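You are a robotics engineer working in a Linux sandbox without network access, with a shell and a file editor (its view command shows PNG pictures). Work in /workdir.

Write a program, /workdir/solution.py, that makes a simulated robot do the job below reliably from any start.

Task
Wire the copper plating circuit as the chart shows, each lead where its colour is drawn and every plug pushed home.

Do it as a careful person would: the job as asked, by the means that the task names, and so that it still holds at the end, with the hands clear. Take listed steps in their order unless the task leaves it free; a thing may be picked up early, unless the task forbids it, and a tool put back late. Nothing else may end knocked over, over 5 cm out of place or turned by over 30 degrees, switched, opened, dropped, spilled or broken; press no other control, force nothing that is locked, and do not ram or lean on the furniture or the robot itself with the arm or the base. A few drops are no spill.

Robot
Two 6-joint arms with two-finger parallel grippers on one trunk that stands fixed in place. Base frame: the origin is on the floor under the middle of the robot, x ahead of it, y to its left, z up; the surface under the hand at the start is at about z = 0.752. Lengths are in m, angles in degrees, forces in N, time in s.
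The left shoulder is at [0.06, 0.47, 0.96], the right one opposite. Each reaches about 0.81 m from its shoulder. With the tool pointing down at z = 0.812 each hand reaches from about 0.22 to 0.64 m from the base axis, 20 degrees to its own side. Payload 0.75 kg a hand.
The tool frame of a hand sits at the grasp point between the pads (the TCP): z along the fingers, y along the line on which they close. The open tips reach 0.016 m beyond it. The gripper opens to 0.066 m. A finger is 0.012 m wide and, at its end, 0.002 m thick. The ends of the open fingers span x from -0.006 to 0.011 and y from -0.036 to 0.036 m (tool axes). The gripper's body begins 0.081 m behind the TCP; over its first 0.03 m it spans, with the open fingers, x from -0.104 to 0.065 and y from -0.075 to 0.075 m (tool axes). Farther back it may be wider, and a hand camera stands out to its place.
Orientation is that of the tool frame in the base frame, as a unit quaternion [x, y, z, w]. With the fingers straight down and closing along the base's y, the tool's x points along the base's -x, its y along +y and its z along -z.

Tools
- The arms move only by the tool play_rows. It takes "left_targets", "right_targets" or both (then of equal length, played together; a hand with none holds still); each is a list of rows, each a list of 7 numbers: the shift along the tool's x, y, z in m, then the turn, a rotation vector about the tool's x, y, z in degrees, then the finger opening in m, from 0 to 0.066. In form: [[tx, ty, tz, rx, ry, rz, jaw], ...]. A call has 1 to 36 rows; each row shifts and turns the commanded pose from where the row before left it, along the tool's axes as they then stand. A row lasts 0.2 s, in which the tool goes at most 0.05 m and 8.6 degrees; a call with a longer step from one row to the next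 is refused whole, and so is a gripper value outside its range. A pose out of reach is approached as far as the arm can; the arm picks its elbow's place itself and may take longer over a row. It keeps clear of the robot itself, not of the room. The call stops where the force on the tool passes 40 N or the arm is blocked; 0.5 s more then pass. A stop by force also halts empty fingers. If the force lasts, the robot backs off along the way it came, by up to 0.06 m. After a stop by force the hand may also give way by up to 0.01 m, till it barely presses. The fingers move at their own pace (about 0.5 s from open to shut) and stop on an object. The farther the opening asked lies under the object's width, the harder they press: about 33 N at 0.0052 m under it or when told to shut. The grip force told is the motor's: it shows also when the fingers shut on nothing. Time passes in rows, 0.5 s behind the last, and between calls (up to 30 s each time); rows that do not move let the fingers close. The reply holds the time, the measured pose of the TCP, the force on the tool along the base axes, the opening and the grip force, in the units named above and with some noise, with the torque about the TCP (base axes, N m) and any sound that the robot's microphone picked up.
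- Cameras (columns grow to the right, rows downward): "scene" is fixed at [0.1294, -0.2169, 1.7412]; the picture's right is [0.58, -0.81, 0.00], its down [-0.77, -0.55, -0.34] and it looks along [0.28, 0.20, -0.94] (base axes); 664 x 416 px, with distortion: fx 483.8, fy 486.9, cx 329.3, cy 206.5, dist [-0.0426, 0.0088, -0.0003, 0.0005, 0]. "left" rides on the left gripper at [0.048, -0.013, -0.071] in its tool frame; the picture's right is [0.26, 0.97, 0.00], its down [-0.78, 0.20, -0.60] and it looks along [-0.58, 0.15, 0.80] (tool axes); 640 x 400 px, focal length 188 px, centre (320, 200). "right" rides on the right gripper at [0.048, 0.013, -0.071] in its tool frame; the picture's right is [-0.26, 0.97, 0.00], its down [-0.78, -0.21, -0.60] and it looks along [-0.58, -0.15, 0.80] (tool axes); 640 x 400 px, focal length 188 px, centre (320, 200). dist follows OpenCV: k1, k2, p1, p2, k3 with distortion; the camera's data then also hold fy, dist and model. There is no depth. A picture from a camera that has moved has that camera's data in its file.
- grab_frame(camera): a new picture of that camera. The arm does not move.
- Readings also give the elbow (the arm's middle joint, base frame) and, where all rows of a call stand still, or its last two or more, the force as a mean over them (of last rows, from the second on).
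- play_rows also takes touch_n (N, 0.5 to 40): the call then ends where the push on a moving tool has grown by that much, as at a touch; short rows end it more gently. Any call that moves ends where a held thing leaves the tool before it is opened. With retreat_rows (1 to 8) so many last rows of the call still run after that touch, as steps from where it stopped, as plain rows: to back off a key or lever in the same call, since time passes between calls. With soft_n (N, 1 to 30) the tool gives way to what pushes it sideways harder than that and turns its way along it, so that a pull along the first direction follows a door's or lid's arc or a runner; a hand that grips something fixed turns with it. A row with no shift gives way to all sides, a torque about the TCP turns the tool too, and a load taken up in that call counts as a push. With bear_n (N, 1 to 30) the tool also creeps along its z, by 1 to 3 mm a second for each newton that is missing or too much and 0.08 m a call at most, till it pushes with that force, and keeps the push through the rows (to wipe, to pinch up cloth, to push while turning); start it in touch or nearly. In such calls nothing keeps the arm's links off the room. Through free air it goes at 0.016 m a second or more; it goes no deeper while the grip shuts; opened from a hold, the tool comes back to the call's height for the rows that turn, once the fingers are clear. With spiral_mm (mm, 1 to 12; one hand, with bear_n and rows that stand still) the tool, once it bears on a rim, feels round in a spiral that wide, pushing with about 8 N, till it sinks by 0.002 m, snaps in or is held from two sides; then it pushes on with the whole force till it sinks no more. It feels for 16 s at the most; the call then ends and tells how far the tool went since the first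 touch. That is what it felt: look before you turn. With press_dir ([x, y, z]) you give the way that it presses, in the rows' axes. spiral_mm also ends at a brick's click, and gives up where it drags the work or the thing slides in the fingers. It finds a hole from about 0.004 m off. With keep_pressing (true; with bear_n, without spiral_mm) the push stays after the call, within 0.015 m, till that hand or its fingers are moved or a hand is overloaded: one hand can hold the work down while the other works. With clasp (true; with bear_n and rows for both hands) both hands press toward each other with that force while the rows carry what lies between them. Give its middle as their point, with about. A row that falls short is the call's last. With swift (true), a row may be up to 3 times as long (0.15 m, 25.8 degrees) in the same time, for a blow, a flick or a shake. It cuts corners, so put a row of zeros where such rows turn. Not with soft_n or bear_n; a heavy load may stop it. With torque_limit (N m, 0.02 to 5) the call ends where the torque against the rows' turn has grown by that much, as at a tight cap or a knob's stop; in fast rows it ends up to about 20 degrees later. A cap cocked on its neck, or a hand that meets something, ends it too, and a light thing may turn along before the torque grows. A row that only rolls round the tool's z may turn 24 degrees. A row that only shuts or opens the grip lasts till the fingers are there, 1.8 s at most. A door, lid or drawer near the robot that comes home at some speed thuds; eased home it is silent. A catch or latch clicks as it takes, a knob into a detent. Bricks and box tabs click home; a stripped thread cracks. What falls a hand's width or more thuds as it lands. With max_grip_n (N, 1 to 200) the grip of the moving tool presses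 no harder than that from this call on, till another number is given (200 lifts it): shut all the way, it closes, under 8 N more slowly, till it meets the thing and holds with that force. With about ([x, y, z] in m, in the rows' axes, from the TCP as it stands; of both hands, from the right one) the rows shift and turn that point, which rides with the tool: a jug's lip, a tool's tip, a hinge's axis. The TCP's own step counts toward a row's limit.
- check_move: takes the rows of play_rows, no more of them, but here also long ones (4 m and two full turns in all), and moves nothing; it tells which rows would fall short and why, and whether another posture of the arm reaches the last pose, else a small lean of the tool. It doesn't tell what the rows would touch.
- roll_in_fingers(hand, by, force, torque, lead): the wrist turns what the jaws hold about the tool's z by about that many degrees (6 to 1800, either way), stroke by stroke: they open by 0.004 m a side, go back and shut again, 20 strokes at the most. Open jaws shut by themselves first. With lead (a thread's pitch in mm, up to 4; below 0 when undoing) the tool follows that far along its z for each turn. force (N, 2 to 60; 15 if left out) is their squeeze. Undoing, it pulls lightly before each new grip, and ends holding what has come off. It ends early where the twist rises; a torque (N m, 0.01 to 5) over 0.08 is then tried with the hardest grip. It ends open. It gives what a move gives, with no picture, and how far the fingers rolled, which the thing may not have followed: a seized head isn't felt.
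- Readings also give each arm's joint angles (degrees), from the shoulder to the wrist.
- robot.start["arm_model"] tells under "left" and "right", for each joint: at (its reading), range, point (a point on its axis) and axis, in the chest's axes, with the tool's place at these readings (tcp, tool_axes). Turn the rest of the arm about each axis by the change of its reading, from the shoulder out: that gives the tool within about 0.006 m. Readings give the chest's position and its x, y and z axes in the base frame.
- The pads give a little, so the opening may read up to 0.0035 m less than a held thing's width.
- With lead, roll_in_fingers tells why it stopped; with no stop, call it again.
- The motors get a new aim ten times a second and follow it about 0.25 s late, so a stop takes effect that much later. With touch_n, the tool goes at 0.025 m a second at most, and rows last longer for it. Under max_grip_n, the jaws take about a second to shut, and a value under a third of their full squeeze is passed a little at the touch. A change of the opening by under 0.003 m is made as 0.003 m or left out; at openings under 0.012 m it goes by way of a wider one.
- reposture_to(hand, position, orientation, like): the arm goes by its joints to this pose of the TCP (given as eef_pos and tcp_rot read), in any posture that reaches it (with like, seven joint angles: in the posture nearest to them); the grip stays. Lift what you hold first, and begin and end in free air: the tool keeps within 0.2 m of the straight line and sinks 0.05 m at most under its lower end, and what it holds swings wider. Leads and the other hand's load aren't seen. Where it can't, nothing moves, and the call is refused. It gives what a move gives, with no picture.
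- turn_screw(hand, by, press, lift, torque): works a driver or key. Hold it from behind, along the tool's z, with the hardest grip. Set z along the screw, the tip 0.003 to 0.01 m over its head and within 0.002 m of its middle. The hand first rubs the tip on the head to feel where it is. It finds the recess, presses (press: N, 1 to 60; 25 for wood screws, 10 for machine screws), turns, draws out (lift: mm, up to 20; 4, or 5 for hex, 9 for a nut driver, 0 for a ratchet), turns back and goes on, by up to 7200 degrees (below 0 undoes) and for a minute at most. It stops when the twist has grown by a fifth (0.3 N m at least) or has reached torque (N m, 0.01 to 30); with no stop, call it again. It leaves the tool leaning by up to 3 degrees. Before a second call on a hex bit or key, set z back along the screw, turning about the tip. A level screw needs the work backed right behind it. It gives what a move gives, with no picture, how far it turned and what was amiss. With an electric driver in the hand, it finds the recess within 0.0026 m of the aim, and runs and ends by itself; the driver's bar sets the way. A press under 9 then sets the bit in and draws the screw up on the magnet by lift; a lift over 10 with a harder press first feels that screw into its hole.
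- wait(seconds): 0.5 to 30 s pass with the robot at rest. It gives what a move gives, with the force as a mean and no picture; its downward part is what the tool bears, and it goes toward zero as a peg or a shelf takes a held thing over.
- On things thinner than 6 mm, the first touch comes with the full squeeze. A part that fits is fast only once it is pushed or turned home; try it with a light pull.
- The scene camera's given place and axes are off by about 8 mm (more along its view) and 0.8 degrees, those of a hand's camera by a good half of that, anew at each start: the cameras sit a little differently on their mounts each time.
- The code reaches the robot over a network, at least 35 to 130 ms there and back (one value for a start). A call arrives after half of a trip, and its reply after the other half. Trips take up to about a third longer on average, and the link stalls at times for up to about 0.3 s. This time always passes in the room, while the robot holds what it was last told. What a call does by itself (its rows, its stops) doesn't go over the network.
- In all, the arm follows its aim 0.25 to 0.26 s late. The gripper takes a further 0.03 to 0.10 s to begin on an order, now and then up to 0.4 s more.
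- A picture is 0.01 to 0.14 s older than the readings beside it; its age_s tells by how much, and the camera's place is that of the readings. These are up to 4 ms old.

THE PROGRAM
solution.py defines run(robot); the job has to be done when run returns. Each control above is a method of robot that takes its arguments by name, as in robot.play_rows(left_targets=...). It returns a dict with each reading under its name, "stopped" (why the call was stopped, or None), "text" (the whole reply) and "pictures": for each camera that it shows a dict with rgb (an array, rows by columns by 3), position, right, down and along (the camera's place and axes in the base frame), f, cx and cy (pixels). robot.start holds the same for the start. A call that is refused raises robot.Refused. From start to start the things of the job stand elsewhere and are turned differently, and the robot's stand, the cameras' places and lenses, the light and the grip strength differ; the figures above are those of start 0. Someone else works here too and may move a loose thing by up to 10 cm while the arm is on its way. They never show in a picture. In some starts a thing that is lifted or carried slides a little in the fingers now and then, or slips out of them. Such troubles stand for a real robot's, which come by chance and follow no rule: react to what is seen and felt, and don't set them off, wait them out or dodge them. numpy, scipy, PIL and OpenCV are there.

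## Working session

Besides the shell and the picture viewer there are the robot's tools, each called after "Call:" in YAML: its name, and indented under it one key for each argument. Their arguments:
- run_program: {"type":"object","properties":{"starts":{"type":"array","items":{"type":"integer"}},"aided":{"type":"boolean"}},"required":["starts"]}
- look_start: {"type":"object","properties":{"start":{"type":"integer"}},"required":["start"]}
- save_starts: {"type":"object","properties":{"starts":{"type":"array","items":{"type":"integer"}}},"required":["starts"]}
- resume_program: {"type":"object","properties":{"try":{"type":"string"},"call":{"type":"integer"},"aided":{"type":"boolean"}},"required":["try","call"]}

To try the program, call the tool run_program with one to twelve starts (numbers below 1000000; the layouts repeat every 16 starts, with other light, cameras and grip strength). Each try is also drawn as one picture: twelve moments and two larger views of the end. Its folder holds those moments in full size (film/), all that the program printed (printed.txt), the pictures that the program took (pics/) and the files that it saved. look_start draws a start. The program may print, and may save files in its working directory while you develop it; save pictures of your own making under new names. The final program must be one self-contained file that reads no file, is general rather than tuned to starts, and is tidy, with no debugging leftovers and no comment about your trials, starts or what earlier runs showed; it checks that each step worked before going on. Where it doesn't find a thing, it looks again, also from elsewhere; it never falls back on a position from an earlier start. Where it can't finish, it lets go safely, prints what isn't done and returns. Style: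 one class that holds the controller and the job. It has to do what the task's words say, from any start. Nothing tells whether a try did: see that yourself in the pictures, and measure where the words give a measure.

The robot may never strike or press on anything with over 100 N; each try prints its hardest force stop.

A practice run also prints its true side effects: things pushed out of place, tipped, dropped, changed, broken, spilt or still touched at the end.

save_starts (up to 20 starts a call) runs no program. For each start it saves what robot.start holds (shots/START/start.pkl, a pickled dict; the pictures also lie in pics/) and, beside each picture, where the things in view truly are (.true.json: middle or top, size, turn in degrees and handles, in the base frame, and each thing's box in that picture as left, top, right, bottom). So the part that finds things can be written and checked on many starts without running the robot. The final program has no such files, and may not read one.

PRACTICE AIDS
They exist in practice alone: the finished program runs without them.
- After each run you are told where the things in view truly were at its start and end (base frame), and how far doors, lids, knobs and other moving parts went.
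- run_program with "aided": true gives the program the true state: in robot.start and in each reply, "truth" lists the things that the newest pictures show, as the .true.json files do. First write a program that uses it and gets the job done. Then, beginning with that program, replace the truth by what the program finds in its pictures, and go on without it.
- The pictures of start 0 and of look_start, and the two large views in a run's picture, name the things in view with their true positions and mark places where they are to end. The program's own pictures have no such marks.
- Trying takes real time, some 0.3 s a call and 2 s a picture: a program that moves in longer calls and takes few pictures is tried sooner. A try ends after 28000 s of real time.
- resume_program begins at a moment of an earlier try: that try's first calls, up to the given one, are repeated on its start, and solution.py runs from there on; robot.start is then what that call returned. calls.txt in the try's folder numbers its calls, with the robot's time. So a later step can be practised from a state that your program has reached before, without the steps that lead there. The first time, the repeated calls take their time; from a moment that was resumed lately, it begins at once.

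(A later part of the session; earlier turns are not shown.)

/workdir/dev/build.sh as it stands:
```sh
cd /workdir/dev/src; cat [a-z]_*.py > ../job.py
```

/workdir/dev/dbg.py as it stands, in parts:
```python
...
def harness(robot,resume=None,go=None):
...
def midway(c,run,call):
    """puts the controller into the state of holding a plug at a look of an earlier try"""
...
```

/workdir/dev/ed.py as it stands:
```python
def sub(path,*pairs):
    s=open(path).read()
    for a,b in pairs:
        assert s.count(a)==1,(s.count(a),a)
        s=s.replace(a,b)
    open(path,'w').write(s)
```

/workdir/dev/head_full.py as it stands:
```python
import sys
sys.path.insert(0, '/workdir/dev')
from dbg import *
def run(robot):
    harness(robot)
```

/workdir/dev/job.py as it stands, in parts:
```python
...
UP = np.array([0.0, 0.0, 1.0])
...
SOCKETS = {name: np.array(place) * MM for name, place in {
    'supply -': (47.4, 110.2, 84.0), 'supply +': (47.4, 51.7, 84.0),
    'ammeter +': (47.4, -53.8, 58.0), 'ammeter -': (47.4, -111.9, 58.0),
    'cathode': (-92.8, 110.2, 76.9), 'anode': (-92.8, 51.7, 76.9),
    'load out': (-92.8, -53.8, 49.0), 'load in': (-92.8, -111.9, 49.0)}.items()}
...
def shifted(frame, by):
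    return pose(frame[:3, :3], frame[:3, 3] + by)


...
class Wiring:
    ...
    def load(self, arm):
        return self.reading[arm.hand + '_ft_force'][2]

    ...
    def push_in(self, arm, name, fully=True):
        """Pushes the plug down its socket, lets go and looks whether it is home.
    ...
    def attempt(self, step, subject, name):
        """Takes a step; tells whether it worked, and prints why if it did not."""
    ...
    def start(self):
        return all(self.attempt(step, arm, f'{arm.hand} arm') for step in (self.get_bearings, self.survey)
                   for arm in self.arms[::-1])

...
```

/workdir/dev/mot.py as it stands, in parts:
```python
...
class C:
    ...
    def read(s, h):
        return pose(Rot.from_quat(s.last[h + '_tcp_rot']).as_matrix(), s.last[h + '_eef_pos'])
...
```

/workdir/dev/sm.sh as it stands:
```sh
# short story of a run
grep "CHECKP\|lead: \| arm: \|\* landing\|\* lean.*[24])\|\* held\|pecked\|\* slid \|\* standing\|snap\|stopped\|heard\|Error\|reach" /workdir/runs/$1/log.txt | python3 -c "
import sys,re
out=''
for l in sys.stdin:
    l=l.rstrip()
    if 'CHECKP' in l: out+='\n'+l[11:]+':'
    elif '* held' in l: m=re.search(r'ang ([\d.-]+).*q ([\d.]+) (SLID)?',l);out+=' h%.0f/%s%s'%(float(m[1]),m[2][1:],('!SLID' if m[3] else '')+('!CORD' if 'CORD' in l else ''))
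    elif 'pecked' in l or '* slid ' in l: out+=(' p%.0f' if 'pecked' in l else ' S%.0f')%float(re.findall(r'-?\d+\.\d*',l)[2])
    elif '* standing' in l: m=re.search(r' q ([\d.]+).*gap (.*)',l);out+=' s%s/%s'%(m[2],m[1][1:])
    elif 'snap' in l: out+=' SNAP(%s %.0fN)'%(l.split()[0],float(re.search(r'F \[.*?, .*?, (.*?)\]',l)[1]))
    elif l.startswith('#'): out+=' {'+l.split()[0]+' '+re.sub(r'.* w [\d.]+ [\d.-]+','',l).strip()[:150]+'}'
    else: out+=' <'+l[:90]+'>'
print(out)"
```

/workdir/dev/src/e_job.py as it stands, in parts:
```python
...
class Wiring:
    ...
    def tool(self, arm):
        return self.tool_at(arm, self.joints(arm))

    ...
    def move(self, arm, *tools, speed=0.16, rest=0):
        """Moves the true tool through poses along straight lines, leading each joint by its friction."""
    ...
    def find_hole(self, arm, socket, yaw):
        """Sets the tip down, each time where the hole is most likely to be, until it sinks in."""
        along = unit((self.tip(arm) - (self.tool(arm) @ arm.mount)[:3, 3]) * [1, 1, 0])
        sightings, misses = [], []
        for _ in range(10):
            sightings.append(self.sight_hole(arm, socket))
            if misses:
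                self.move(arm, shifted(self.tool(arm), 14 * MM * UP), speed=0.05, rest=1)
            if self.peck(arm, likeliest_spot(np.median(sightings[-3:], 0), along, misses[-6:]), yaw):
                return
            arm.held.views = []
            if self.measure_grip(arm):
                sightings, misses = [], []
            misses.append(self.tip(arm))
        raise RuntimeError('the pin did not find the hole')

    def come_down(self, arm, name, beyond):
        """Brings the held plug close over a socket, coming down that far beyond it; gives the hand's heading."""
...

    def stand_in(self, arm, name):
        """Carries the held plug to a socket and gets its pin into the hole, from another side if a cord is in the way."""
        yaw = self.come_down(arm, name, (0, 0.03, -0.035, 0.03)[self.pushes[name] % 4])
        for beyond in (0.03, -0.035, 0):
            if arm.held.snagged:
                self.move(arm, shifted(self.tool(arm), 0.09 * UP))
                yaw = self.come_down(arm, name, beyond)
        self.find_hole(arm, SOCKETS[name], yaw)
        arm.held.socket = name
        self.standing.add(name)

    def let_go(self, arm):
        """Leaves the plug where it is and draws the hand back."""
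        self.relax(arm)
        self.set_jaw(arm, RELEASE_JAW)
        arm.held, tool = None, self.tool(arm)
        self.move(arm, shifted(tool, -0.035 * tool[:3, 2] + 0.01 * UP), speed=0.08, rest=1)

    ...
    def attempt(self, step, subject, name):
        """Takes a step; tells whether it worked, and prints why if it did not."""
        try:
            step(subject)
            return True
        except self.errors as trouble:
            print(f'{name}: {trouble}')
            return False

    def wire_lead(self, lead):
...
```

```bash
cd /workdir; cat > /tmp/e.py <<'EOF'
import sys; sys.path.insert(0,'/workdir/dev')
from ed import sub
p='/workdir/dev/src/e_job.py'
s=open(p).read()
a=s.index("    def stand_in(self"); b=s.index("    def let_go(self")
s=s[:a]+'''    def stand_in(self, arm, name):
        """Carries the held plug to a socket and gets its pin into the hole; it comes in sideways to sweep off a cord."""
        for _ in range(3):
            yaw = self.come_down(arm, name, (0, 0.03, -0.035, 0.03)[self.pushes[name] % 4])
            for beyond in (0.03, -0.035, 0):
                if arm.held.snagged:
                    self.move(arm, shifted(self.tool(arm), 0.09 * UP))
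                    yaw = self.come_down(arm, name, beyond)
            if self.find_hole(arm, SOCKETS[name], yaw):
                arm.held.socket = name
                return self.standing.add(name)
            self.move(arm, shifted(self.tool(arm), 0.045 * UP), speed=0.06)
        raise RuntimeError(f'the pin did not find the hole of {name}')

'''+s[b:]
open(p,'w').write(s)
sub(p,('''is most likely to be, until it sinks in."""''','''is most likely to be; tells whether it sank in."""'''),
("        for _ in range(10):\n            sightings.append","        for _ in range(5):\n            sightings.append"),
("along, misses[-6:]), yaw):\n                return\n","along, misses), yaw):\n                return True\n"),
("""        raise RuntimeError('the pin did not find the hole')\n""","        return False\n"))
EOF
python3 /tmp/e.py; sh dev/build.sh; awk '/CHECKPOINT red 51/,/CHECKPOINT red 66/' runs/033_start171/log.txt | cut -c1-210;  awk '/CHECKPOINT blue 264/,/CHECKPOINT blue 287/' runs/033_start170/log.txt | cut -c1-210 | tail -32
```

```text
CHECKPOINT red 51
#52 left 24 t 79.1 at [-20.5 258.2 170.5] lag [-0.2 -0.7 -0.5 -0.2 -0.2 -0.1] F [1.6, -0.6, 1.6] w 0.0661 0.0   
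#53 look 12 left True q 0.61 n 153 s 0.3 [-0.1  0.2  0.6] [-0.1 -0.  -0.1]
       truth  ; tool pitch 20.1 
  * seen red [-50.3 261.8   6.2] yaw -23.3 pitch -0.1 q 0.69 sh 1.00 like 0.99 0 0.08
  * lean (53, 0)
#54 left 7 t 81.5 at [-27.5 250.2  84.4] lag [ 0.1 -0.4 -0.  -0.5  0.2 -0. ] F [-5.1, 4.4, 0.6] w 0.0339 0.0   
#55 look 13 left True q 0.40 n 67 s 1.4 [ 1.6 -0.9 -0.1] [0.2 0.  0.2]
       truth red [-39.5 258.    7. ] yaw 158 tilt 90 | blu [-27.5 239.    7. ] yaw -4 tilt 90 ; tool pitch 37.4 
  * hover red [-51.3 262.9   6.2] yaw -22.4 pitch -0.1 q 0.71 sh 1.00 like 1.00 red [-51.3 262.8   6.4] yaw -22.4 pitch -0.1 q 0.71 sh 1.00 like 1.00
  * lean (53, 0)
#56 left 4 t 83.2 at [-28.5 252.3  40. ] lag [-0.3 -0.7 -0.4 -0.4  0.3  0.4] F [1.5, -1.5, 1.0] w 0.0339 0.1   
#57 look 14 left False None
       truth red [-39.5 258.    7. ] yaw 158 tilt 90 | blu [-27.5 239.    7. ] yaw -4 tilt 90 ; tool pitch 36.9 
  * hover red [-50.7 261.9   6.8] yaw -22.3 pitch -0.1 q 0.68 sh 1.00 like 1.00 red [-50.6 261.9   6.9] yaw -22.3 pitch 0.1 q 0.68 sh 1.00 like 1.00
#58 left 4 t 84.8 at [-27.6 251.6  28.7] lag [-0.3 -0.4  0.1 -0.4  0.6  0.5] F [-7.1, 4.8, 3.0] w 0.0229 0.2   
#59 left 2 t 85.8 at [-26.7 251.3  26.6] lag [-0.2 -1.2 -0.2 -0.6  1.1  0.8] F [-3.1, 1.8, 12.2] w 0.0229 0.0   
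#60 left 3 t 87.0 at [-26.2 250.9  26.1] lag [-0.  -2.1 -0.2 -1.   1.9  0.9] F [-6.0, 6.8, 22.6] w 0.0226 0.1   
#61 look 15 left False None
       truth red [-38.5 258.    7. ] yaw 157 tilt 90 | blu [-27.5 239.    6. ] yaw -4 tilt 89 ; tool pitch 37.0 
  * hover red [-49.7 261.9   7.2] yaw -22.4 pitch 0.1 q 0.63 sh 1.00 like 0.99 red [-49.7 261.9   7. ] yaw -22.3 pitch 0.1 q 0.62 sh 1.00 like 0.99
  * aside [1.]
#62 left 4 t 88.7 at [-24.3 250.6  26.5] lag [-0.  -2.3 -0.2 -0.8  1.5  0.1] F [0.5, 2.7, 24.0] w 0.0 25.0 {'max_grip_n': 200}  
red lead: the fingers did not get the plug
#63 left 2 t 89.7 at [-24.6 250.1  27.5] lag [ 0.   0.6 -0.1 -0.3  0.3  0. ] F [-3.4, 3.2, 2.9] w 0.0 25.9   
#64 left 4 t 91.3 at [-25.  249.   28.4] lag [-0.   0.6 -0.3 -0.4  0.6  0.1] F [-5.2, 4.3, -0.4] w 0.0281 0.0 {'max_grip_n': 200}  
#65 left 4 t 92.7 at [ -6.5 240.7  65.4] lag [-0.2 -0.5  0.3 -0.6 -0.1  0.2] F [-8.5, 6.0, 1.6] w 0.0281 0.0   
#66 left 3 t 93.9 at [ -6.3 239.9 105.5] lag [-0.1  2.   0.  -0.3  0.1  0.4] F [-1.9, 0.9, -3.0] w 0.0281 0.1   
CHECKPOINT red 66
#269 left 4 t 365.4 at [ 58.6 215.5  41.5] lag [-0.2 -0.4 -0.5 -0.2  0.2 -0.1] F [2.3, -1.7, 1.6] w 0.034 0.0   
#270 look 64 left False None
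       truth blu [ 52.5 221.    8. ] yaw -32 tilt 85 ; tool pitch 1.0 
  * hover blue [ 43.2 227.6   6.8] yaw -31.2 pitch -0.2 q 0.61 sh 1.00 like 1.00 blue [ 43.1 227.6   6.7] yaw -31.2 pitch -0.1 q 0.60 sh 1.00 like 1.00
#271 left 3 t 366.8 at [ 57.9 218.7  30.6] lag [-0.3 -0.8  0.2 -0.2 -0.2  0.4] F [2.9, -1.9, 2.3] w 0.023 0.0   
#272 left 2 t 367.7 at [ 58.8 219.2  22. ] lag [-0.2 -0.6  0.5 -0.2  0.3  0.1] F [-7.7, 5.2, 0.9] w 0.023 0.0   
#273 left 2 t 368.7 at [ 60.5 217.7  17.6] lag [ 0.  -0.4  0.2 -0.4  0.3  0.1] F [-6.9, 6.4, 1.4] w 0.023 0.1   
#274 look 65 left False None
       truth blu [ 52.5 221.    8. ] yaw -32 tilt 85 ; tool pitch 0.8 
  * hover blue [ 44.1 227.1   6.7] yaw -30.3 pitch 0.0 q 0.43 sh 1.00 like 0.86 blue [ 44.1 227.    6.7] yaw -30.3 pitch 0.2 q 0.43 sh 1.00 like 0.85
  * aside [-0.6]
#275 left 4 t 370.4 at [ 61.2 217.   17.4] lag [ 0.  -0.4  0.1 -0.3  0.1  0. ] F [-4.5, 3.4, 1.7] w 0.0121 32.8 {'max_grip_n': 200}  
  * expected blue [19.8 -0.  11.1] ang 89.0 lean -0.0 q 0.00
#276 left 4 t 371.8 at [ 60.2 218.6  75.9] lag [ 0.1  1.6  1.  -0.2 -0.4  0.2] F [-0.5, 1.0, -3.4] w 0.0121 33.2   
#277 look 66 left False q 0.22 n 120 s 0.5 [-1.1  0.3 -0.2] [ 0.  -0.1 -0. ]
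       truth blu [ 51.5 223.   66. ] yaw -32 tilt 85 ; tool pitch 0.8 held centre [ 53.  223.   65.1]
  * held blue [21.7 -0.1 11.5] ang 84.5 lean 0.6 q 0.59 SLID 0.49 0.59 
#278 left 18 t 376.8 at [ 54.6 245.7  65.3] lag [-0.1 -0.4 -0.7 -0.4  0.2  0.8] F [2.9, -2.6, 2.0] w 0.0122 32.9   
#279 left 6 t 378.6 at [ 52.4 246.5  16.6] lag [-0.3 -1.1 -0.  -0.5 -0.3  0.3] F [3.5, -4.2, 3.1] w 0.0122 32.7   
#280 left 4 t 380.4 at [ 50.2 249.6  13.2] lag [-0.1 -1.   0.5 -0.6 -0.3  0.4] F [-1.6, 1.6, 3.5] w 0.0214 0.3 {'max_grip_n': 200}  
#281 left 7 t 382.3 at [ 53.5 249.3  11.2] lag [-0.2 -0.8  1.  -0.  -0.5  0.1] F [-8.6, 3.6, 3.3] w 0.0212 0.8   
#282 look 67 left False None
       truth blu [ 42.5 239.   13. ] yaw 22 tilt 94 ; tool pitch 37.3 
  * hover blue [ 39.2 229.6   6.5] yaw 51.9 pitch 0.0 q 0.03 sh 1.00 like 0.12
  * aside [-2.1]
#283 left 4 t 384.3 at [ 53.8 247.8  12.1] lag [-0.2 -0.6  0.7 -0.6 -0.3  0.4] F [-7.3, 3.8, 2.6] w 0.0092 33.3 {'max_grip_n': 200}  
blue lead: the fingers did not get the plug
#284 left 2 t 385.3 at [ 53.7 246.9  12.7] lag [ 0.   0.5 -0.  -0.3  0.1  0.4] F [0.1, -0.5, -0.1] w 0.009 33.4   
#285 left 4 t 386.8 at [ 53.8 246.7  12.9] lag [ 0.   0.6 -0.2 -0.4  0.2  0.3] F [-4.5, 1.3, 0.9] w 0.0281 0.1 {'max_grip_n': 200}  
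#286 left 4 t 388.2 at [ 67.6 262.5  47.6] lag [-0.2  2.4 -0.2 -0.4  0.1 -0.2] F [-2.5, 0.2, -3.6] w 0.0281 0.1   
#287 left 3 t 389.4 at [ 68.9 262.2  90.5] lag [-0.1  2.2 -0.1 -0.5  0.2 -0.4] F [-2.3, 0.2, -3.5] w 0.0281 0.0   
CHECKPOINT blue 287
```

```bash
cd /workdir; cat > dev/head_t62.py <<'EOF'
import sys
sys.path.insert(0, '/workdir/dev')
from dbg import *
import job
def go(c):
    arm=midway(c,'019_start150',245);lead=arm.held.lead
    keep=job.cord_at_pin;job.cord_at_pin=lambda *a:False
    c.stand_in(arm,'load out');c.push_in(arm,'load out')
    job.cord_at_pin=keep
    print('STATE',c.home,c.stuck,c.pushes)
    if 'load out' in c.home: c.home.discard('load out');c.stuck.add('load out');print('FORCED')
    for k in range(4):
        if 'load out' not in c.home: c.attempt(c.next_step,lead,'blue lead')
        print('STATE',c.home,c.stuck,c.pushes)
def run(robot):
    harness(robot,('019_start150',266),go)
EOF
cp dev/head_t62.py solution.py; sh dev/sm.sh 019_start150 | tail -7 | cut -c1-250
```

```text
yellow 140: h54/.67 h53/.38 h50/.38 h50/.41 p-0 p-0 p-0 p-0 h50/.39 p-0 p-1 p-0 p-0 h52/.42 p-1 p-5 SNAP(#221 18N) s0.3/.52
blue 225: h54/.47 h56/.34 h55/.35 h56/.35 p-4 SNAP(#262 23N) s3.6/.43
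blue 266: h77/.57 h87/.59!SLID <blue lead: the fingers did not get the plug>
blue 297: h78/.55 h54/.45 h54/.54 h55/.50 h52/.48 p-5 SNAP(#336 17N) s1.9/.53
black 340: h62/.70 h55/.70 h54/.57 h54/.57 h54/.57 p-4 s3.1/.80
black 400: s1.5/.56 s3.1/.61 SNAP(#413 17N) s2.3/.66
black 417: h66/.68 h54/.72 h55/.57 h55/.57 h58/.60 p0 p0 p-5 SNAP(#470 18N) s-0.9/.53
```

Call:
resume_program:
  try: "019_start150"
  call: 245
  aided: true

```text
start 150: the program ran to its end; ended at 397 s after 90 calls; force stops 0; side effects: none; picture: runs/038_start150/film.png
truly, at the start (base frame, m): red test lead middle [0.539, 0.125, 0.742]; red banana plug middle [0.399, 0.15, 0.747], turned -95.0 degrees; red banana plug middle [0.395, 0.107, 0.747], turned -95.0 degrees; yellow test lead middle [0.488, -0.326, 0.743]; yellow banana plug middle [0.343, -0.309, 0.747], turned -88.0 degrees; yellow banana plug middle [0.345, -0.352, 0.747], turned -88.0 degrees; blue test lead middle [0.474, 0.188, 0.742]; blue banana plug middle [0.344, 0.222, 0.747], turned -114.0 degrees; blue banana plug middle [0.327, 0.181, 0.747], turned -114.0 degrees; black test lead middle [0.618, -0.45, 0.743]; black banana plug middle [0.491, -0.38, 0.747], turned -110.0 degrees; black banana plug middle [0.476, -0.421, 0.747], turned -110.0 degrees; centrifuge rotor middle [0.385, -0.575, 0.761], turned -90.0 degrees; centrifuge lid middle [0.605, -0.575, 0.777], turned -90.0 degrees
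truly, at the end (base frame, m): red test lead middle [0.554, -0.067, 0.845]; red banana plug middle [0.515, -0.152, 0.81], turned -115.0 degrees; red banana plug middle [0.515, -0.048, 0.836], turned 19.0 degrees; yellow test lead middle [0.501, -0.252, 0.808]; yellow banana plug middle [0.515, -0.21, 0.81], turned -89.0 degrees; yellow banana plug middle [0.376, -0.21, 0.8], turned -5.0 degrees; blue test lead middle [0.414, -0.072, 0.783]; blue banana plug middle [0.408, 0.131, 0.748], turned -175.0 degrees; blue banana plug middle [0.376, -0.152, 0.8], turned 47.0 degrees; black test lead middle [0.618, -0.45, 0.743]; black banana plug middle [0.491, -0.38, 0.747], turned -110.0 degrees; black banana plug middle [0.476, -0.421, 0.747], turned -110.0 degrees; red bottle cap middle [0.565, 0.488, 0.76], turned -90.0 degrees; centrifuge rotor middle [0.385, -0.575, 0.761], turned -90.0 degrees; wiring chart middle [0.757, 0.013, 0.873], turned -81.0 degrees
 home 5, calls 335, clock 397, real 220 []
```

```bash
cd /workdir; sh dev/sm.sh 038_start150; grep "STATE\|FORCED" runs/038_start150/log.txt
```

```text
 h56/.36 h55/.35 h54/.35 p-5 SNAP(#279 26N) s3.2/.42
blue 283: s4.1/.45 s3.6/.39 {#297 ['heard: pop']} h54/.42 h53/.33 h54/.37 h53/.36 p0 h55/.34 p-6 SNAP(#331 21N) s1.2/.40
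STATE {'supply +', 'ammeter -', 'load in', 'ammeter +'} {'load out'} {'supply -': 0, 'supply +': 0, 'ammeter +': 0, 'ammeter -': 0, 'cathode': 0, 'anode': 0, 'load out': 1, 'load in': 0}
STATE {'supply +', 'ammeter -', 'load in', 'load out', 'ammeter +'} set() {'supply -': 0, 'supply +': 0, 'ammeter +': 0, 'ammeter -': 0, 'cathode': 0, 'anode': 0, 'load out': 2, 'load in': 0}
STATE {'supply +', 'ammeter -', 'load in', 'load out', 'ammeter +'} set() {'supply -': 0, 'supply +': 0, 'ammeter +': 0, 'ammeter -': 0, 'cathode': 0, 'anode': 0, 'load out': 2, 'load in': 0}
STATE {'supply +', 'ammeter -', 'load in', 'load out', 'ammeter +'} set() {'supply -': 0, 'supply +': 0, 'ammeter +': 0, 'ammeter -': 0, 'cathode': 0, 'anode': 0, 'load out': 2, 'load in': 0}
STATE {'supply +', 'ammeter -', 'load in', 'load out', 'ammeter +'} set() {'supply -': 0, 'supply +': 0, 'ammeter +': 0, 'ammeter -': 0, 'cathode': 0, 'anode': 0, 'load out': 2, 'load in': 0}
```

```bash
cd /workdir; ls shots | wc -l; ls shots/1000 shots/1000/pics; python3 - <<'EOF'
import pickle,numpy as np,cv2,json,glob
ims=[]
for s in (1000,1001,1002,1003):
    d=pickle.load(open('shots/%d/start.pkl'%s,'rb'))
    ims.append(d['pictures']['scene']['rgb'])
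cv2.imwrite('view/a.png',np.vstack([np.hstack(ims[:2]),np.hstack(ims[2:])])[...,::-1])
V=pickle.load(open('runs/034_start179/views.pkl','rb'))
ims=[V[i]['pic']['rgb'] for i in (0,1,-2,-1)]
cv2.imwrite('view/b.png',np.vstack([np.hstack(ims[:2]),np.hstack(ims[2:])])[...,::-1])
for s in range(1000,1016):
    for f in glob.glob('shots/%d/**/*.true.json'%s,recursive=True):
        t=json.load(open(f));t=t if isinstance(t,list) else list(t.values())[0]
        for x in t:
            if isinstance(x,dict) and 'chart' in x['name']: print(s,f[-16:],{k:v for k,v in x.items() if k!='name'})
EOF
```

```text
96
shots/1000:
pics
start.pkl

shots/1000/pics:
000_left.json
000_left.png
000_left.true.json
000_right.json
000_right.png
000_right.true.json
000_scene.json
000_scene.png
000_scene.true.jsonTraceback (most recent call last):
  File "<stdin>", line 13, in <module>
TypeError: 'float' object is not iterable
```

View /workdir/view/a.png

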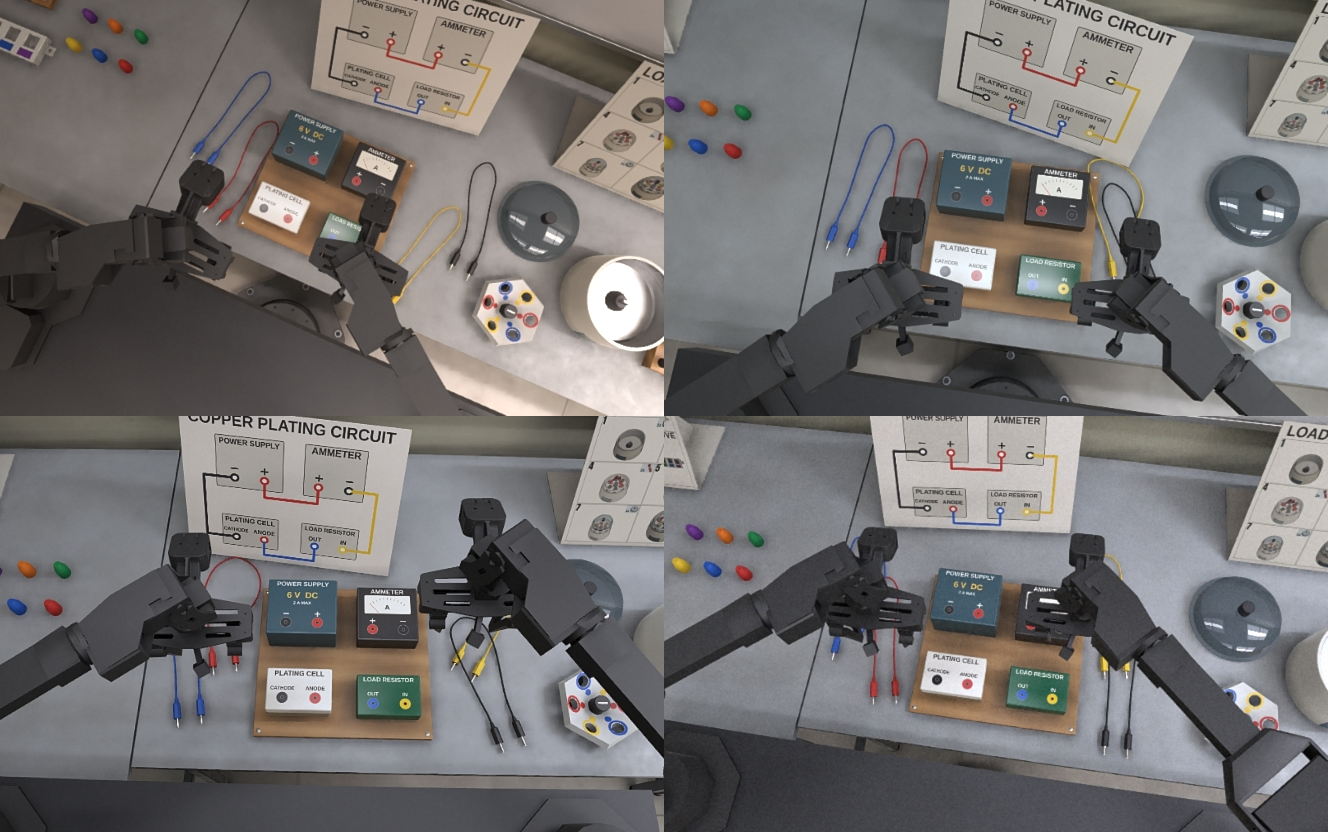

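View /workdir/view/b.png

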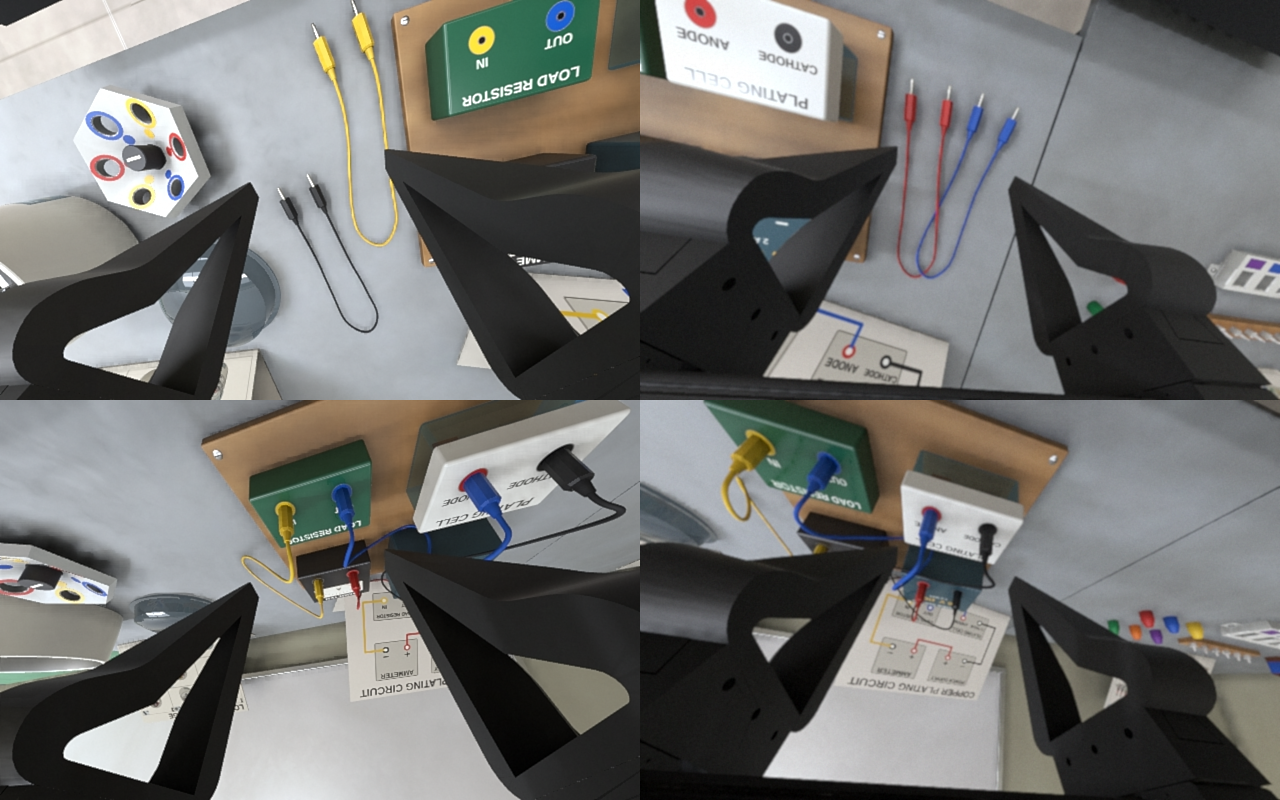

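```bash
cd /workdir; sed -i '/^    probing=0/,/^        a=np.random/d' dev/dbg.py; grep -n "prob" dev/dbg.py dev/job.py; cp dev/head_full.py solution.py; cd dev; python3 -c "import dbg"
```

```text
(no output)
```

Call:
run_program:
  starts: [188,189,190,191,192,193,194,197]
  aided: true

```text
start 188: the program ran to its end; ended at 723 s after 546 calls; force stops 0; side effects: none; picture: runs/039_start188/film.png
truly, at the start (base frame, m): red test lead middle [0.522, 0.131, 0.743]; red banana plug middle [0.38, 0.102, 0.747], turned -69.0 degrees; red banana plug middle [0.394, 0.06, 0.747], turned -68.0 degrees; yellow test lead middle [0.484, -0.357, 0.743]; yellow banana plug middle [0.339, -0.362, 0.747], turned -79.0 degrees; yellow banana plug middle [0.347, -0.405, 0.747], turned -79.0 degrees; blue test lead middle [0.422, 0.162, 0.743]; blue banana plug middle [0.275, 0.17, 0.747], turned -85.0 degrees; blue banana plug middle [0.282, 0.126, 0.747], turned -84.0 degrees; black test lead middle [0.509, -0.515, 0.742]; black banana plug middle [0.381, -0.475, 0.747], turned -118.0 degrees; black banana plug middle [0.361, -0.514, 0.747], turned -118.0 degrees
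truly, at the end (base frame, m): red test lead middle [0.544, -0.151, 0.82]; red banana plug middle [0.465, -0.202, 0.81], turned -125.0 degrees; red banana plug middle [0.465, -0.098, 0.836], turned 56.0 degrees; yellow test lead middle [0.444, -0.316, 0.807]; yellow banana plug middle [0.465, -0.26, 0.81], turned -94.0 degrees; yellow banana plug middle [0.326, -0.26, 0.8], turned -59.0 degrees; blue test lead middle [0.387, -0.135, 0.818]; blue banana plug middle [0.326, -0.098, 0.828], turned -170.0 degrees; blue banana plug middle [0.326, -0.202, 0.8], turned -98.0 degrees; black test lead middle [0.425, 0.017, 0.821]; black banana plug middle [0.326, -0.04, 0.828], turned 115.0 degrees; black banana plug middle [0.465, -0.04, 0.836], turned -96.0 degrees; centrifuge rotor middle [0.335, -0.625, 0.761], turned -90.0 degrees; centrifuge lid middle [0.555, -0.625, 0.777], turned -90.0 degrees; red bottle cap middle [0.515, 0.438, 0.76], turned -90.0 degrees; bench centrifuge middle [0.445, -0.825, 0.796], turned -90.0 degrees
 home 8, calls 546, clock 723, real 1272 ['red lead: the fingers did not get the plug', 'black lead: the grip on the plug does not suit supply -', 'black lead: the fingers did not get the plug']

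start 189: the program ran to its end; ended at 620 s after 431 calls; force stops 0; side effects: none; picture: runs/039_start189/film.png
truly, at the start (base frame, m): red test lead middle [0.519, 0.06, 0.742]; red banana plug middle [0.387, 0.109, 0.747], turned -111.0 degrees; red banana plug middle [0.371, 0.068, 0.747], turned -111.0 degrees; yellow test lead middle [0.525, -0.386, 0.743]; yellow banana plug middle [0.42, -0.37, 0.747], turned -102.0 degrees; yellow banana plug middle [0.411, -0.413, 0.747], turned -102.0 degrees; blue test lead middle [0.443, 0.18, 0.743]; blue banana plug middle [0.299, 0.199, 0.747], turned -89.0 degrees; blue banana plug middle [0.3, 0.155, 0.747], turned -89.0 degrees; black test lead middle [0.452, -0.41, 0.743]; black banana plug middle [0.311, -0.375, 0.747], turned -95.0 degrees; black banana plug middle [0.307, -0.419, 0.747], turned -95.0 degrees; centrifuge rotor middle [0.335, -0.625, 0.761], turned -90.0 degrees; wiring chart middle [0.718, -0.246, 0.873], turned -103.0 degrees; centrifuge lid middle [0.555, -0.625, 0.777], turned -90.0 degrees
truly, at the end (base frame, m): red test lead middle [0.548, -0.153, 0.825]; red banana plug middle [0.465, -0.202, 0.81], turned -119.0 degrees; red banana plug middle [0.465, -0.098, 0.836], turned 22.0 degrees; yellow test lead middle [0.417, -0.277, 0.81]; yellow banana plug middle [0.465, -0.26, 0.81], turned -90.0 degrees; yellow banana plug middle [0.326, -0.26, 0.8], turned 29.0 degrees; blue test lead middle [0.386, -0.13, 0.818]; blue banana plug middle [0.326, -0.098, 0.828], turned -166.0 degrees; blue banana plug middle [0.326, -0.202, 0.8], turned -94.0 degrees; black test lead middle [0.443, -0.108, 0.85]; black banana plug middle [0.465, -0.04, 0.836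], turned -89.0 degrees; black banana plug middle [0.326, -0.04, 0.828], turned -106.0 degrees; centrifuge rotor middle [0.335, -0.625, 0.761], turned -90.0 degrees; centrifuge lid middle [0.555, -0.625, 0.777], turned -90.0 degrees; red bottle cap middle [0.515, 0.438, 0.76], turned -90.0 degrees; bench centrifuge middle [0.445, -0.825, 0.796], turned -90.0 degrees
 home 8, calls 431, clock 620, real 1083 []

start 190: the program ran to its end; ended at 614 s after 431 calls; force stops 0; side effects: none; picture: runs/039_start190/film.png
truly, at the start (base frame, m): red test lead middle [0.428, 0.114, 0.743]; red banana plug middle [0.284, 0.089, 0.747], turned -72.0 degrees; red banana plug middle [0.298, 0.047, 0.747], turned -72.0 degrees; yellow test lead middle [0.526, -0.362, 0.743]; yellow banana plug middle [0.381, -0.348, 0.747], turned -85.0 degrees; yellow banana plug middle [0.384, -0.392, 0.747], turned -82.0 degrees; blue test lead middle [0.515, 0.153, 0.743]; blue banana plug middle [0.371, 0.173, 0.747], turned -89.0 degrees; blue banana plug middle [0.371, 0.135, 0.747], turned -88.0 degrees; black test lead middle [0.448, -0.376, 0.743]; black banana plug middle [0.301, -0.368, 0.747], turned -86.0 degrees; black banana plug middle [0.31, -0.412, 0.747], turned -87.0 degrees; wiring chart middle [0.731, -0.263, 0.873], turned -87.0 degrees; centrifuge rotor middle [0.335, -0.625, 0.761], turned -90.0 degrees; centrifuge lid middle [0.555, -0.625, 0.777], turned -90.0 degrees
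truly, at the end (base frame, m): red test lead middle [0.543, -0.151, 0.818]; red banana plug middle [0.465, -0.202, 0.81], turned -131.0 degrees; red banana plug middle [0.465, -0.098, 0.836], turned 57.0 degrees; yellow test lead middle [0.447, -0.314, 0.804]; yellow banana plug middle [0.465, -0.26, 0.81], turned -99.0 degrees; yellow banana plug middle [0.326, -0.26, 0.8], turned -48.0 degrees; blue test lead middle [0.32, -0.164, 0.819]; blue banana plug middle [0.326, -0.202, 0.8], turned 49.0 degrees; blue banana plug middle [0.326, -0.098, 0.828], turned 106.0 degrees; black test lead middle [0.449, -0.101, 0.847]; black banana plug middle [0.465, -0.04, 0.836], turned -91.0 degrees; black banana plug middle [0.326, -0.04, 0.828], turned -88.0 degrees; centrifuge rotor middle [0.335, -0.625, 0.761], turned -90.0 degrees; centrifuge lid middle [0.555, -0.625, 0.777], turned -90.0 degrees; red bottle cap middle [0.515, 0.438, 0.76], turned -90.0 degrees; bench centrifuge middle [0.445, -0.825, 0.796], turned -90.0 degrees
 home 8, calls 431, clock 614, real 1075 []

start 191: the program ran to its end; ended at 978 s after 636 calls; force stops 0; side effects: none; picture: runs/039_start191/film.png
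truly, at the start (base frame, m): red test lead middle [0.497, 0.18, 0.742]; red banana plug middle [0.357, 0.203, 0.747], turned -87.0 degrees; red banana plug middle [0.359, 0.159, 0.747], turned -87.0 degrees; yellow test lead middle [0.526, -0.365, 0.743]; yellow banana plug middle [0.413, -0.273, 0.747], turned -121.0 degrees; yellow banana plug middle [0.391, -0.313, 0.747], turned -122.0 degrees; blue test lead middle [0.389, 0.237, 0.742]; blue banana plug middle [0.273, 0.196, 0.747], turned -89.0 degrees; blue banana plug middle [0.273, 0.152, 0.747], turned -89.0 degrees; black test lead middle [0.415, -0.361, 0.743]; black banana plug middle [0.296, -0.279, 0.747], turned -116.0 degrees; black banana plug middle [0.275, -0.317, 0.747], turned -116.0 degrees; wiring chart middle [0.715, 0.045, 0.873], turned -79.0 degrees
truly, at the end (base frame, m): red test lead middle [0.545, -0.059, 0.818]; red banana plug middle [0.465, 0.002, 0.836], turned -95.0 degrees; red banana plug middle [0.465, -0.102, 0.81], turned -120.0 degrees; yellow test lead middle [0.445, -0.202, 0.803]; yellow banana plug middle [0.465, -0.16, 0.81], turned -91.0 degrees; yellow banana plug middle [0.326, -0.16, 0.8], turned -110.0 degrees; blue test lead middle [0.404, -0.025, 0.853]; blue banana plug middle [0.326, -0.102, 0.8], turned -105.0 degrees; blue banana plug middle [0.326, 0.002, 0.828], turned 104.0 degrees; black test lead middle [0.401, 0.045, 0.824]; black banana plug middle [0.465, 0.06, 0.836], turned 139.0 degrees; black banana plug middle [0.326, 0.06, 0.828], turned 24.0 degrees; centrifuge rotor middle [0.335, -0.525, 0.761], turned -90.0 degrees; centrifuge lid middle [0.555, -0.525, 0.777], turned -90.0 degrees; red bottle cap middle [0.515, 0.538, 0.76],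 turned -90.0 degrees; bench centrifuge middle [0.445, -0.725, 0.796], turned -90.0 degrees
 home 8, calls 636, clock 978, real 1606 ['blue lead: the grip on the plug does not suit load out', 'black lead: the fingers did not get the plug', 'black lead: the fingers did not get the plug', 'black lead: the fingers did not get the plug', 'black lead: the plug is not where it was']

start 192: the program ran to its end; ended at 463 s after 356 calls; force stops 0; side effects: none; picture: runs/039_start192/film.png
truly, at the start (base frame, m): red test lead middle [0.518, 0.172, 0.742]; red banana plug middle [0.385, 0.221, 0.747], turned -108.0 degrees; red banana plug middle [0.371, 0.179, 0.747], turned -108.0 degrees; yellow test lead middle [0.406, -0.293, 0.743]; yellow banana plug middle [0.265, -0.257, 0.747], turned -96.0 degrees; yellow banana plug middle [0.261, -0.3, 0.747], turned -96.0 degrees; blue test lead middle [0.387, 0.249, 0.742]; blue banana plug middle [0.298, 0.222, 0.747], turned -126.0 degrees; blue banana plug middle [0.272, 0.187, 0.747], turned -126.0 degrees; black test lead middle [0.563, -0.408, 0.742]; black banana plug middle [0.427, -0.37, 0.747], turned -106.0 degrees; black banana plug middle [0.415, -0.412, 0.747], turned -106.0 degrees
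truly, at the end (base frame, m): red test lead middle [0.542, -0.032, 0.832]; red banana plug middle [0.465, 0.002, 0.836], turned -140.0 degrees; red banana plug middle [0.465, -0.102, 0.81], turned -120.0 degrees; yellow test lead middle [0.443, -0.217, 0.81]; yellow banana plug middle [0.465, -0.16, 0.81], turned -89.0 degrees; yellow banana plug middle [0.326, -0.16, 0.8], turned -16.0 degrees; blue test lead middle [0.407, -0.037, 0.841]; blue banana plug middle [0.326, -0.102, 0.8], turned -122.0 degrees; blue banana plug middle [0.326, 0.002, 0.828], turned -47.0 degrees; black test lead middle [0.467, 0.025, 0.853]; black banana plug middle [0.465, 0.06, 0.836], turned -64.0 degrees; black banana plug middle [0.326, 0.06, 0.828], turned -23.0 degrees; centrifuge rotor middle [0.335, -0.525, 0.761], turned -90.0 degrees; centrifuge lid middle [0.555, -0.525, 0.777], turned -90.0 degrees; red bottle cap middle [0.515, 0.538, 0.76], turned -90.0 degrees; bench centrifuge middle [0.445, -0.725, 0.796], turned -90.0 degrees
 home 8, calls 356, clock 463, real 796 []

start 193: the program ran to its end; ended at 746 s after 515 calls; force stops 0; side effects: none; picture: runs/039_start193/film.png
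truly, at the start (base frame, m): red test lead middle [0.535, 0.163, 0.743]; red banana plug middle [0.388, 0.147, 0.747], turned -83.0 degrees; red banana plug middle [0.406, 0.106, 0.747], turned -80.0 degrees; yellow test lead middle [0.487, -0.371, 0.743]; yellow banana plug middle [0.36, -0.3, 0.747], turned -111.0 degrees; yellow banana plug middle [0.345, -0.341, 0.747], turned -111.0 degrees; blue test lead middle [0.531, 0.174, 0.744]; blue banana plug middle [0.415, 0.241, 0.747], turned -102.0 degrees; blue banana plug middle [0.375, 0.193, 0.747], turned -103.0 degrees; black test lead middle [0.454, -0.437, 0.743]; black banana plug middle [0.316, -0.392, 0.747], turned -99.0 degrees; black banana plug middle [0.309, -0.436, 0.747], turned -99.0 degrees
truly, at the end (base frame, m): red test lead middle [0.498, -0.075, 0.81]; red banana plug middle [0.515, -0.048, 0.836], turned 71.0 degrees; red banana plug middle [0.515, -0.152, 0.81], turned -106.0 degrees; yellow test lead middle [0.493, -0.263, 0.802]; yellow banana plug middle [0.515, -0.21, 0.81], turned -89.0 degrees; yellow banana plug middle [0.376, -0.21, 0.8], turned -55.0 degrees; blue test lead middle [0.454, -0.114, 0.836]; blue banana plug middle [0.376, -0.152, 0.8], turned 51.0 degrees; blue banana plug middle [0.376, -0.048, 0.828], turned 37.0 degrees; black test lead middle [0.493, -0.053, 0.855]; black banana plug middle [0.515, 0.01, 0.836], turned -70.0 degrees; black banana plug middle [0.376, 0.01, 0.828], turned -90.0 degrees; centrifuge rotor middle [0.385, -0.575, 0.761], turned -90.0 degrees; centrifuge lid middle [0.605, -0.575, 0.777], turned -90.0 degrees; red bottle cap middle [0.565, 0.488, 0.76], turned -90.0 degrees; bench centrifuge middle [0.495, -0.775, 0.796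], turned -90.0 degrees
 home 8, calls 515, clock 746, real 1415 ['red lead: the plug is not to be seen in the fingers', 'blue lead: no grip on the plug suits its socket', 'blue lead: no grip on the plug suits its socket']

start 194: the program ran to its end; ended at 790 s after 612 calls; force stops 0; side effects: none; picture: runs/039_start194/film.png
truly, at the start (base frame, m): red test lead middle [0.591, 0.305, 0.743]; red banana plug middle [0.452, 0.263, 0.747], turned -64.0 degrees; red banana plug middle [0.471, 0.224, 0.747], turned -65.0 degrees; yellow test lead middle [0.613, -0.201, 0.742]; yellow banana plug middle [0.466, -0.211, 0.747], turned -68.0 degrees; yellow banana plug middle [0.482, -0.252, 0.747], turned -68.0 degrees; blue test lead middle [0.495, 0.3, 0.743]; blue banana plug middle [0.365, 0.33, 0.747], turned -115.0 degrees; blue banana plug middle [0.346, 0.29, 0.747], turned -114.0 degrees; black test lead middle [0.541, -0.289, 0.743]; black banana plug middle [0.397, -0.274, 0.747], turned -87.0 degrees; black banana plug middle [0.399, -0.318, 0.747], turned -87.0 degrees; centrifuge rotor middle [0.385, -0.475, 0.761], turned -90.0 degrees
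truly, at the end (base frame, m): red test lead middle [0.595, -0.007, 0.816]; red banana plug middle [0.515, 0.052, 0.836], turned -177.0 degrees; red banana plug middle [0.515, -0.052, 0.81], turned -115.0 degrees; yellow test lead middle [0.428, -0.116, 0.812]; yellow banana plug middle [0.376, -0.11, 0.8], turned 95.0 degrees; yellow banana plug middle [0.515, -0.11, 0.81], turned 90.0 degrees; blue test lead middle [0.452, 0.052, 0.841]; blue banana plug middle [0.376, 0.052, 0.828], turned -44.0 degrees; blue banana plug middle [0.376, -0.052, 0.8], turned -110.0 degrees; black test lead middle [0.49, 0.066, 0.852]; black banana plug middle [0.515, 0.11, 0.836], turned -58.0 degrees; black banana plug middle [0.376, 0.11, 0.828], turned 121.0 degrees; centrifuge rotor middle [0.385, -0.475, 0.761], turned -90.0 degrees; centrifuge lid middle [0.605, -0.475, 0.777], turned -90.0 degrees; red bottle cap middle [0.565, 0.588, 0.76], turned -90.0 degrees; bench centrifuge middle [0.495, -0.675, 0.796], turned -90.0 degrees
 home 8, calls 612, clock 790, real 1478 ['yellow lead: the plug is no longer in ammeter -', 'black lead: the fingers did not get the plug']

start 197: the program ran to its end; ended at 478 s after 351 calls; force stops 0; side effects: none; picture: runs/039_start197/film.png
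truly, at the start (base frame, m): red test lead middle [0.48, 0.239, 0.743]; red banana plug middle [0.335, 0.242, 0.747], turned -83.0 degrees; red banana plug middle [0.341, 0.2, 0.747], turned -78.0 degrees; yellow test lead middle [0.427, -0.249, 0.743]; yellow banana plug middle [0.292, -0.195, 0.747], turned -103.0 degrees; yellow banana plug middle [0.282, -0.237, 0.747], turned -103.0 degrees; blue test lead middle [0.46, 0.329, 0.743]; blue banana plug middle [0.31, 0.347, 0.747], turned -97.0 degrees; blue banana plug middle [0.326, 0.3, 0.747], turned -80.0 degrees; black test lead middle [0.485, -0.354, 0.742]; black banana plug middle [0.359, -0.302, 0.747], turned -118.0 degrees; black banana plug middle [0.338, -0.341, 0.747], turned -118.0 degrees
truly, at the end (base frame, m): red test lead middle [0.546, 0.003, 0.818]; red banana plug middle [0.465, 0.052, 0.836], turned -89.0 degrees; red banana plug middle [0.465, -0.052, 0.81], turned -110.0 degrees; yellow test lead middle [0.417, -0.186, 0.805]; yellow banana plug middle [0.465, -0.11, 0.81], turned -89.0 degrees; yellow banana plug middle [0.326, -0.11, 0.8], turned -100.0 degrees; blue test lead middle [0.394, 0.021, 0.823]; blue banana plug middle [0.326, 0.052, 0.828], turned -133.0 degrees; blue banana plug middle [0.326, -0.052, 0.8], turned -105.0 degrees; black test lead middle [0.452, 0.066, 0.848]; black banana plug middle [0.465, 0.11, 0.836], turned -61.0 degrees; black banana plug middle [0.326, 0.11, 0.827], turned -9.0 degrees; centrifuge rotor middle [0.335, -0.475, 0.761], turned -90.0 degrees; centrifuge lid middle [0.555, -0.475, 0.777], turned -90.0 degrees; red bottle cap middle [0.515, 0.588, 0.76], turned -90.0 degrees; bench centrifuge middle [0.445, -0.675, 0.796], turned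 -90.0 degrees
 home 8, calls 351, clock 478, real 811 ['yellow lead: the grip on the plug does not suit load in']
```

```bash
cd /workdir; for s in 188 191 193 194 197; do echo == $s; sh dev/sm.sh 039_start$s | sed 's/ <  \* landing[^>]*>/ HANG/; s/SNAP(#[0-9]* /SNAP(/; s/\(h[0-9]*\)\/\.[0-9]*/\1/g'; done; for s in 189 190 192; do sh dev/sm.sh 039_start$s | grep -o " p-*[0-9]" | tr -d '\n'; echo; done
```

```text
== 188

red 6: h54 HANG h55 h55 h55 p-4 s8.0/.61
red 41: s8.6/.67 s7.5/.67 h53 h53 h53 h54 p-7 SNAP(10N) s0.8/.64
red 71: h71 h54!SLID <red lead: the fingers did not get the plug>
red 103: h66 h57 h55 h55 h57 p-10 SNAP(16N) s0.4/.56
yellow 149: h54 h54 h55 h55 p-5 SNAP(13N) s0.7/.65
yellow 186: h54 h54 h54 h54 p-5 SNAP(19N) s1.2/.64
blue 217: h53 h54 h54 h54 p-4 s7.8/.53
blue 251: s8.9/.49 s6.9/.53 h54 h53 h53 h51 p-7 SNAP(17N) s1.8/.45
blue 281: h63 h63 h64 h64 p-6 SNAP(14N) s0.6/.54
black 318: h65 h67 h67 h68 p0 h69 p1 h70 p-4 h70 p1 h71 p1 h71 <black lead: the grip on the plug does not suit supply ->
black 411: h58 h60 h60 h61 p-6 SNAP(16N) s1.0/.83
black 452: h80 h69!SLID <black lead: the fingers did not get the plug>
black 484: h68 h55 h57 h59 h59 p0 h58 p-5 SNAP(9N) s0.2/.66
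== 191

red 6: h60 h53 HANG h56 h56 h56 p2 h55 p2 h55 p-5 SNAP(14N) s0.9/.62
red 76: h78 h52 h56 h56 h57 p-5 SNAP(15N) s0.6/.61
yellow 121: h54 HANG h55 h55 h55 p-5 SNAP(12N) s1.0/.70
yellow 157: h59 h56 h56 h57 p-5 SNAP(21N) s0.8/.65
blue 198: h54 h53 HANG h56 h59 <blue lead: the grip on the plug does not suit load out>
blue 234: h52 h51 h50 h50 p-5 SNAP(10N) s1.4/.48
blue 268: h54 h57 h56 h55 p-6 SNAP(12N) s1.3/.62
black 302: h55 h55 h55 h56 p1 h57 p-5 SNAP(12N) s0.5/.78
black 348: h55 <black lead: the fingers did not get the plug>
black 371: <black lead: the fingers did not get the plug>
black 386: <black lead: the fingers did not get the plug>
black 401: s0.9/.66 s1.1/.75 {#415 ['heard: pop']} h71!SLID h52 HANG h52 h53 h54 p-5 SNAP(14N) s0.0/.77
black 450: <black lead: the plug is not where it was>
black 466: <black lead: the plug is not where it was>
black 477: <black lead: the plug is not where it was>
black 487: s0.4/.69 s-0.1/.77 {#500 ['heard: pop']} h61!SLID HANG h60 h60 h61 p-5 SNAP(15N) s-0.2/.73
black 524: <black lead: the plug is not where it was>
black 535: <black lead: the plug is not where it was> <right arm: the right arm was stopped: out of reach>
black 550: <black lead: the plug is not where it was>
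black 561: s0.4/.70 s1.1/.75 <black lead: the fingers did not get the plug>
black 571: h71 h54 h55 h56 h56 p-6 SNAP(16N) s1.1/.77
== 193

red 6: h66 h54 HANG h54 h54 h54 p-5 s8.6/.67
red 49: s8.9/.66 s8.2/.67 h48 h47 h47 h47 p-5 SNAP(20N) s0.6/.52
red 86: h77 h64!SLID h86!SLID h52 <red lead: the plug is not to be seen in the fingers>
red 131: h72 h62!SLID h60 h56 h53 p-5 s8.1/.69
red 171: s9.4/.66 s8.5/.64 SNAP(11N) s1.8/.59
yellow 187: h54 HANG h57 h58 h58 p-5 SNAP(19N) s0.5/.65
yellow 224: h52 h56 h56 h57 p-6 SNAP(22N) s0.9/.56
blue 258: h53 HANG h54 h56 h58 p-5 SNAP(15N) s0.6/.49
blue 297: h88!SLID h68!SLID h69!SLID h71!SLID <blue lead: no grip on the plug suits its socket>
blue 342: h75 h67!SLID h66!SLID h59!SLID <blue lead: no grip on the plug suits its socket>
blue 386: h75 h52 h51!CORD h50 h49 p-5 SNAP(14N) s0.7/.52
black 429: h55 HANG h56 h58 h63 p-5 SNAP(14N) s0.3/.79
black 467: h67 h53 h52 h51 h51 p-5 SNAP(16N) s-1.7/.64
== 194

red 6: h54 HANG h55 h55 h54 p-5 SNAP(20N) s0.7/.64
red 54: h54!SLID h54 h58 h59 p-5 SNAP(14N) s1.0/.68
yellow 88: h70 h70!SLID h57!SLID h62!SLID HANG h59 h56 h55 p1 h56 p0 h58 p-1 h58 p-1 h56 p-3 h38!SLID h39 h38 h35 p-1 h36 p-2 h34 p-2 h34 p-5 s-1.7/.07
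yellow 256: s-3.0/.12 s-0.5/.04 <yellow lead: the plug is no longer in ammeter ->
yellow 261: h53 HANG h53 h53 h53 p-5 SNAP(13N) s0.7/.67
yellow 297: h49 h49 h48 h47 p-6 SNAP(27N) s-0.1/.42
blue 335: h54 HANG h54 h54 h54 p-5 SNAP(14N) s1.2/.49
blue 373: h77 h52 h53 h52 h52 p-5 SNAP(14N) s1.4/.61
black 416: h54 h55 h54 h54 p-7 s10.3/.83
black 450: s8.9/.58 s10.5/.63 h52 h53 h52 h52!CORD h51 h51 h51!CORD h51 h50!CORD h50!CORD h53 h53!CORD h53!CORD p-4 SNAP(16N) s0.6/.57
black 502: h84 h54!SLID <black lead: the fingers did not get the plug>
black 535: h53 h53 h53 h53 p-6 SNAP(14N) s1.3/.77
yellow 576: s1.9/.39 s2.9/.34 s0.7/.44
== 197

red 6: h57 h60 h61 h61 p-5 SNAP(13N) s0.5/.64
red 44: h78 h53 h53 h53 h53 p-5 SNAP(17N) s0.9/.63
yellow 88: h52 h52 h52 h52 p-5 SNAP(14N) s0.7/.64
yellow 124: h52 h56 h56 <yellow lead: the grip on the plug does not suit load in>
yellow 148: h55 h56 h56 h56 p-5 SNAP(17N) s-0.1/.58
blue 182: h53 h54 h55 h54 p-4 SNAP(14N) s1.3/.48
blue 218: h62 h62 h63 h61 p-5 SNAP(18N) s0.8/.55
black 251: h54 h56 h57 h58 p-8 SNAP(14N) s0.7/.75
black 289: h70 h51!SLID h53 h52 h53 p-6 s6.5/.75
black 329: s6.2/.68 s6.6/.57 SNAP(14N) s-1.6/.55
 p-5 p-5 p-5 p-5 p-6 p-5 p-6 p1 p0 p1 p-4 p-8 p-5
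 p-6 p0 p1 p-6 p-5 p-5 p-6 p-5 p-6 p0 p-8 p-5 p-1
 p-5 p-5 p-5 p-5 p-5 p-6 p-5 p-6
```

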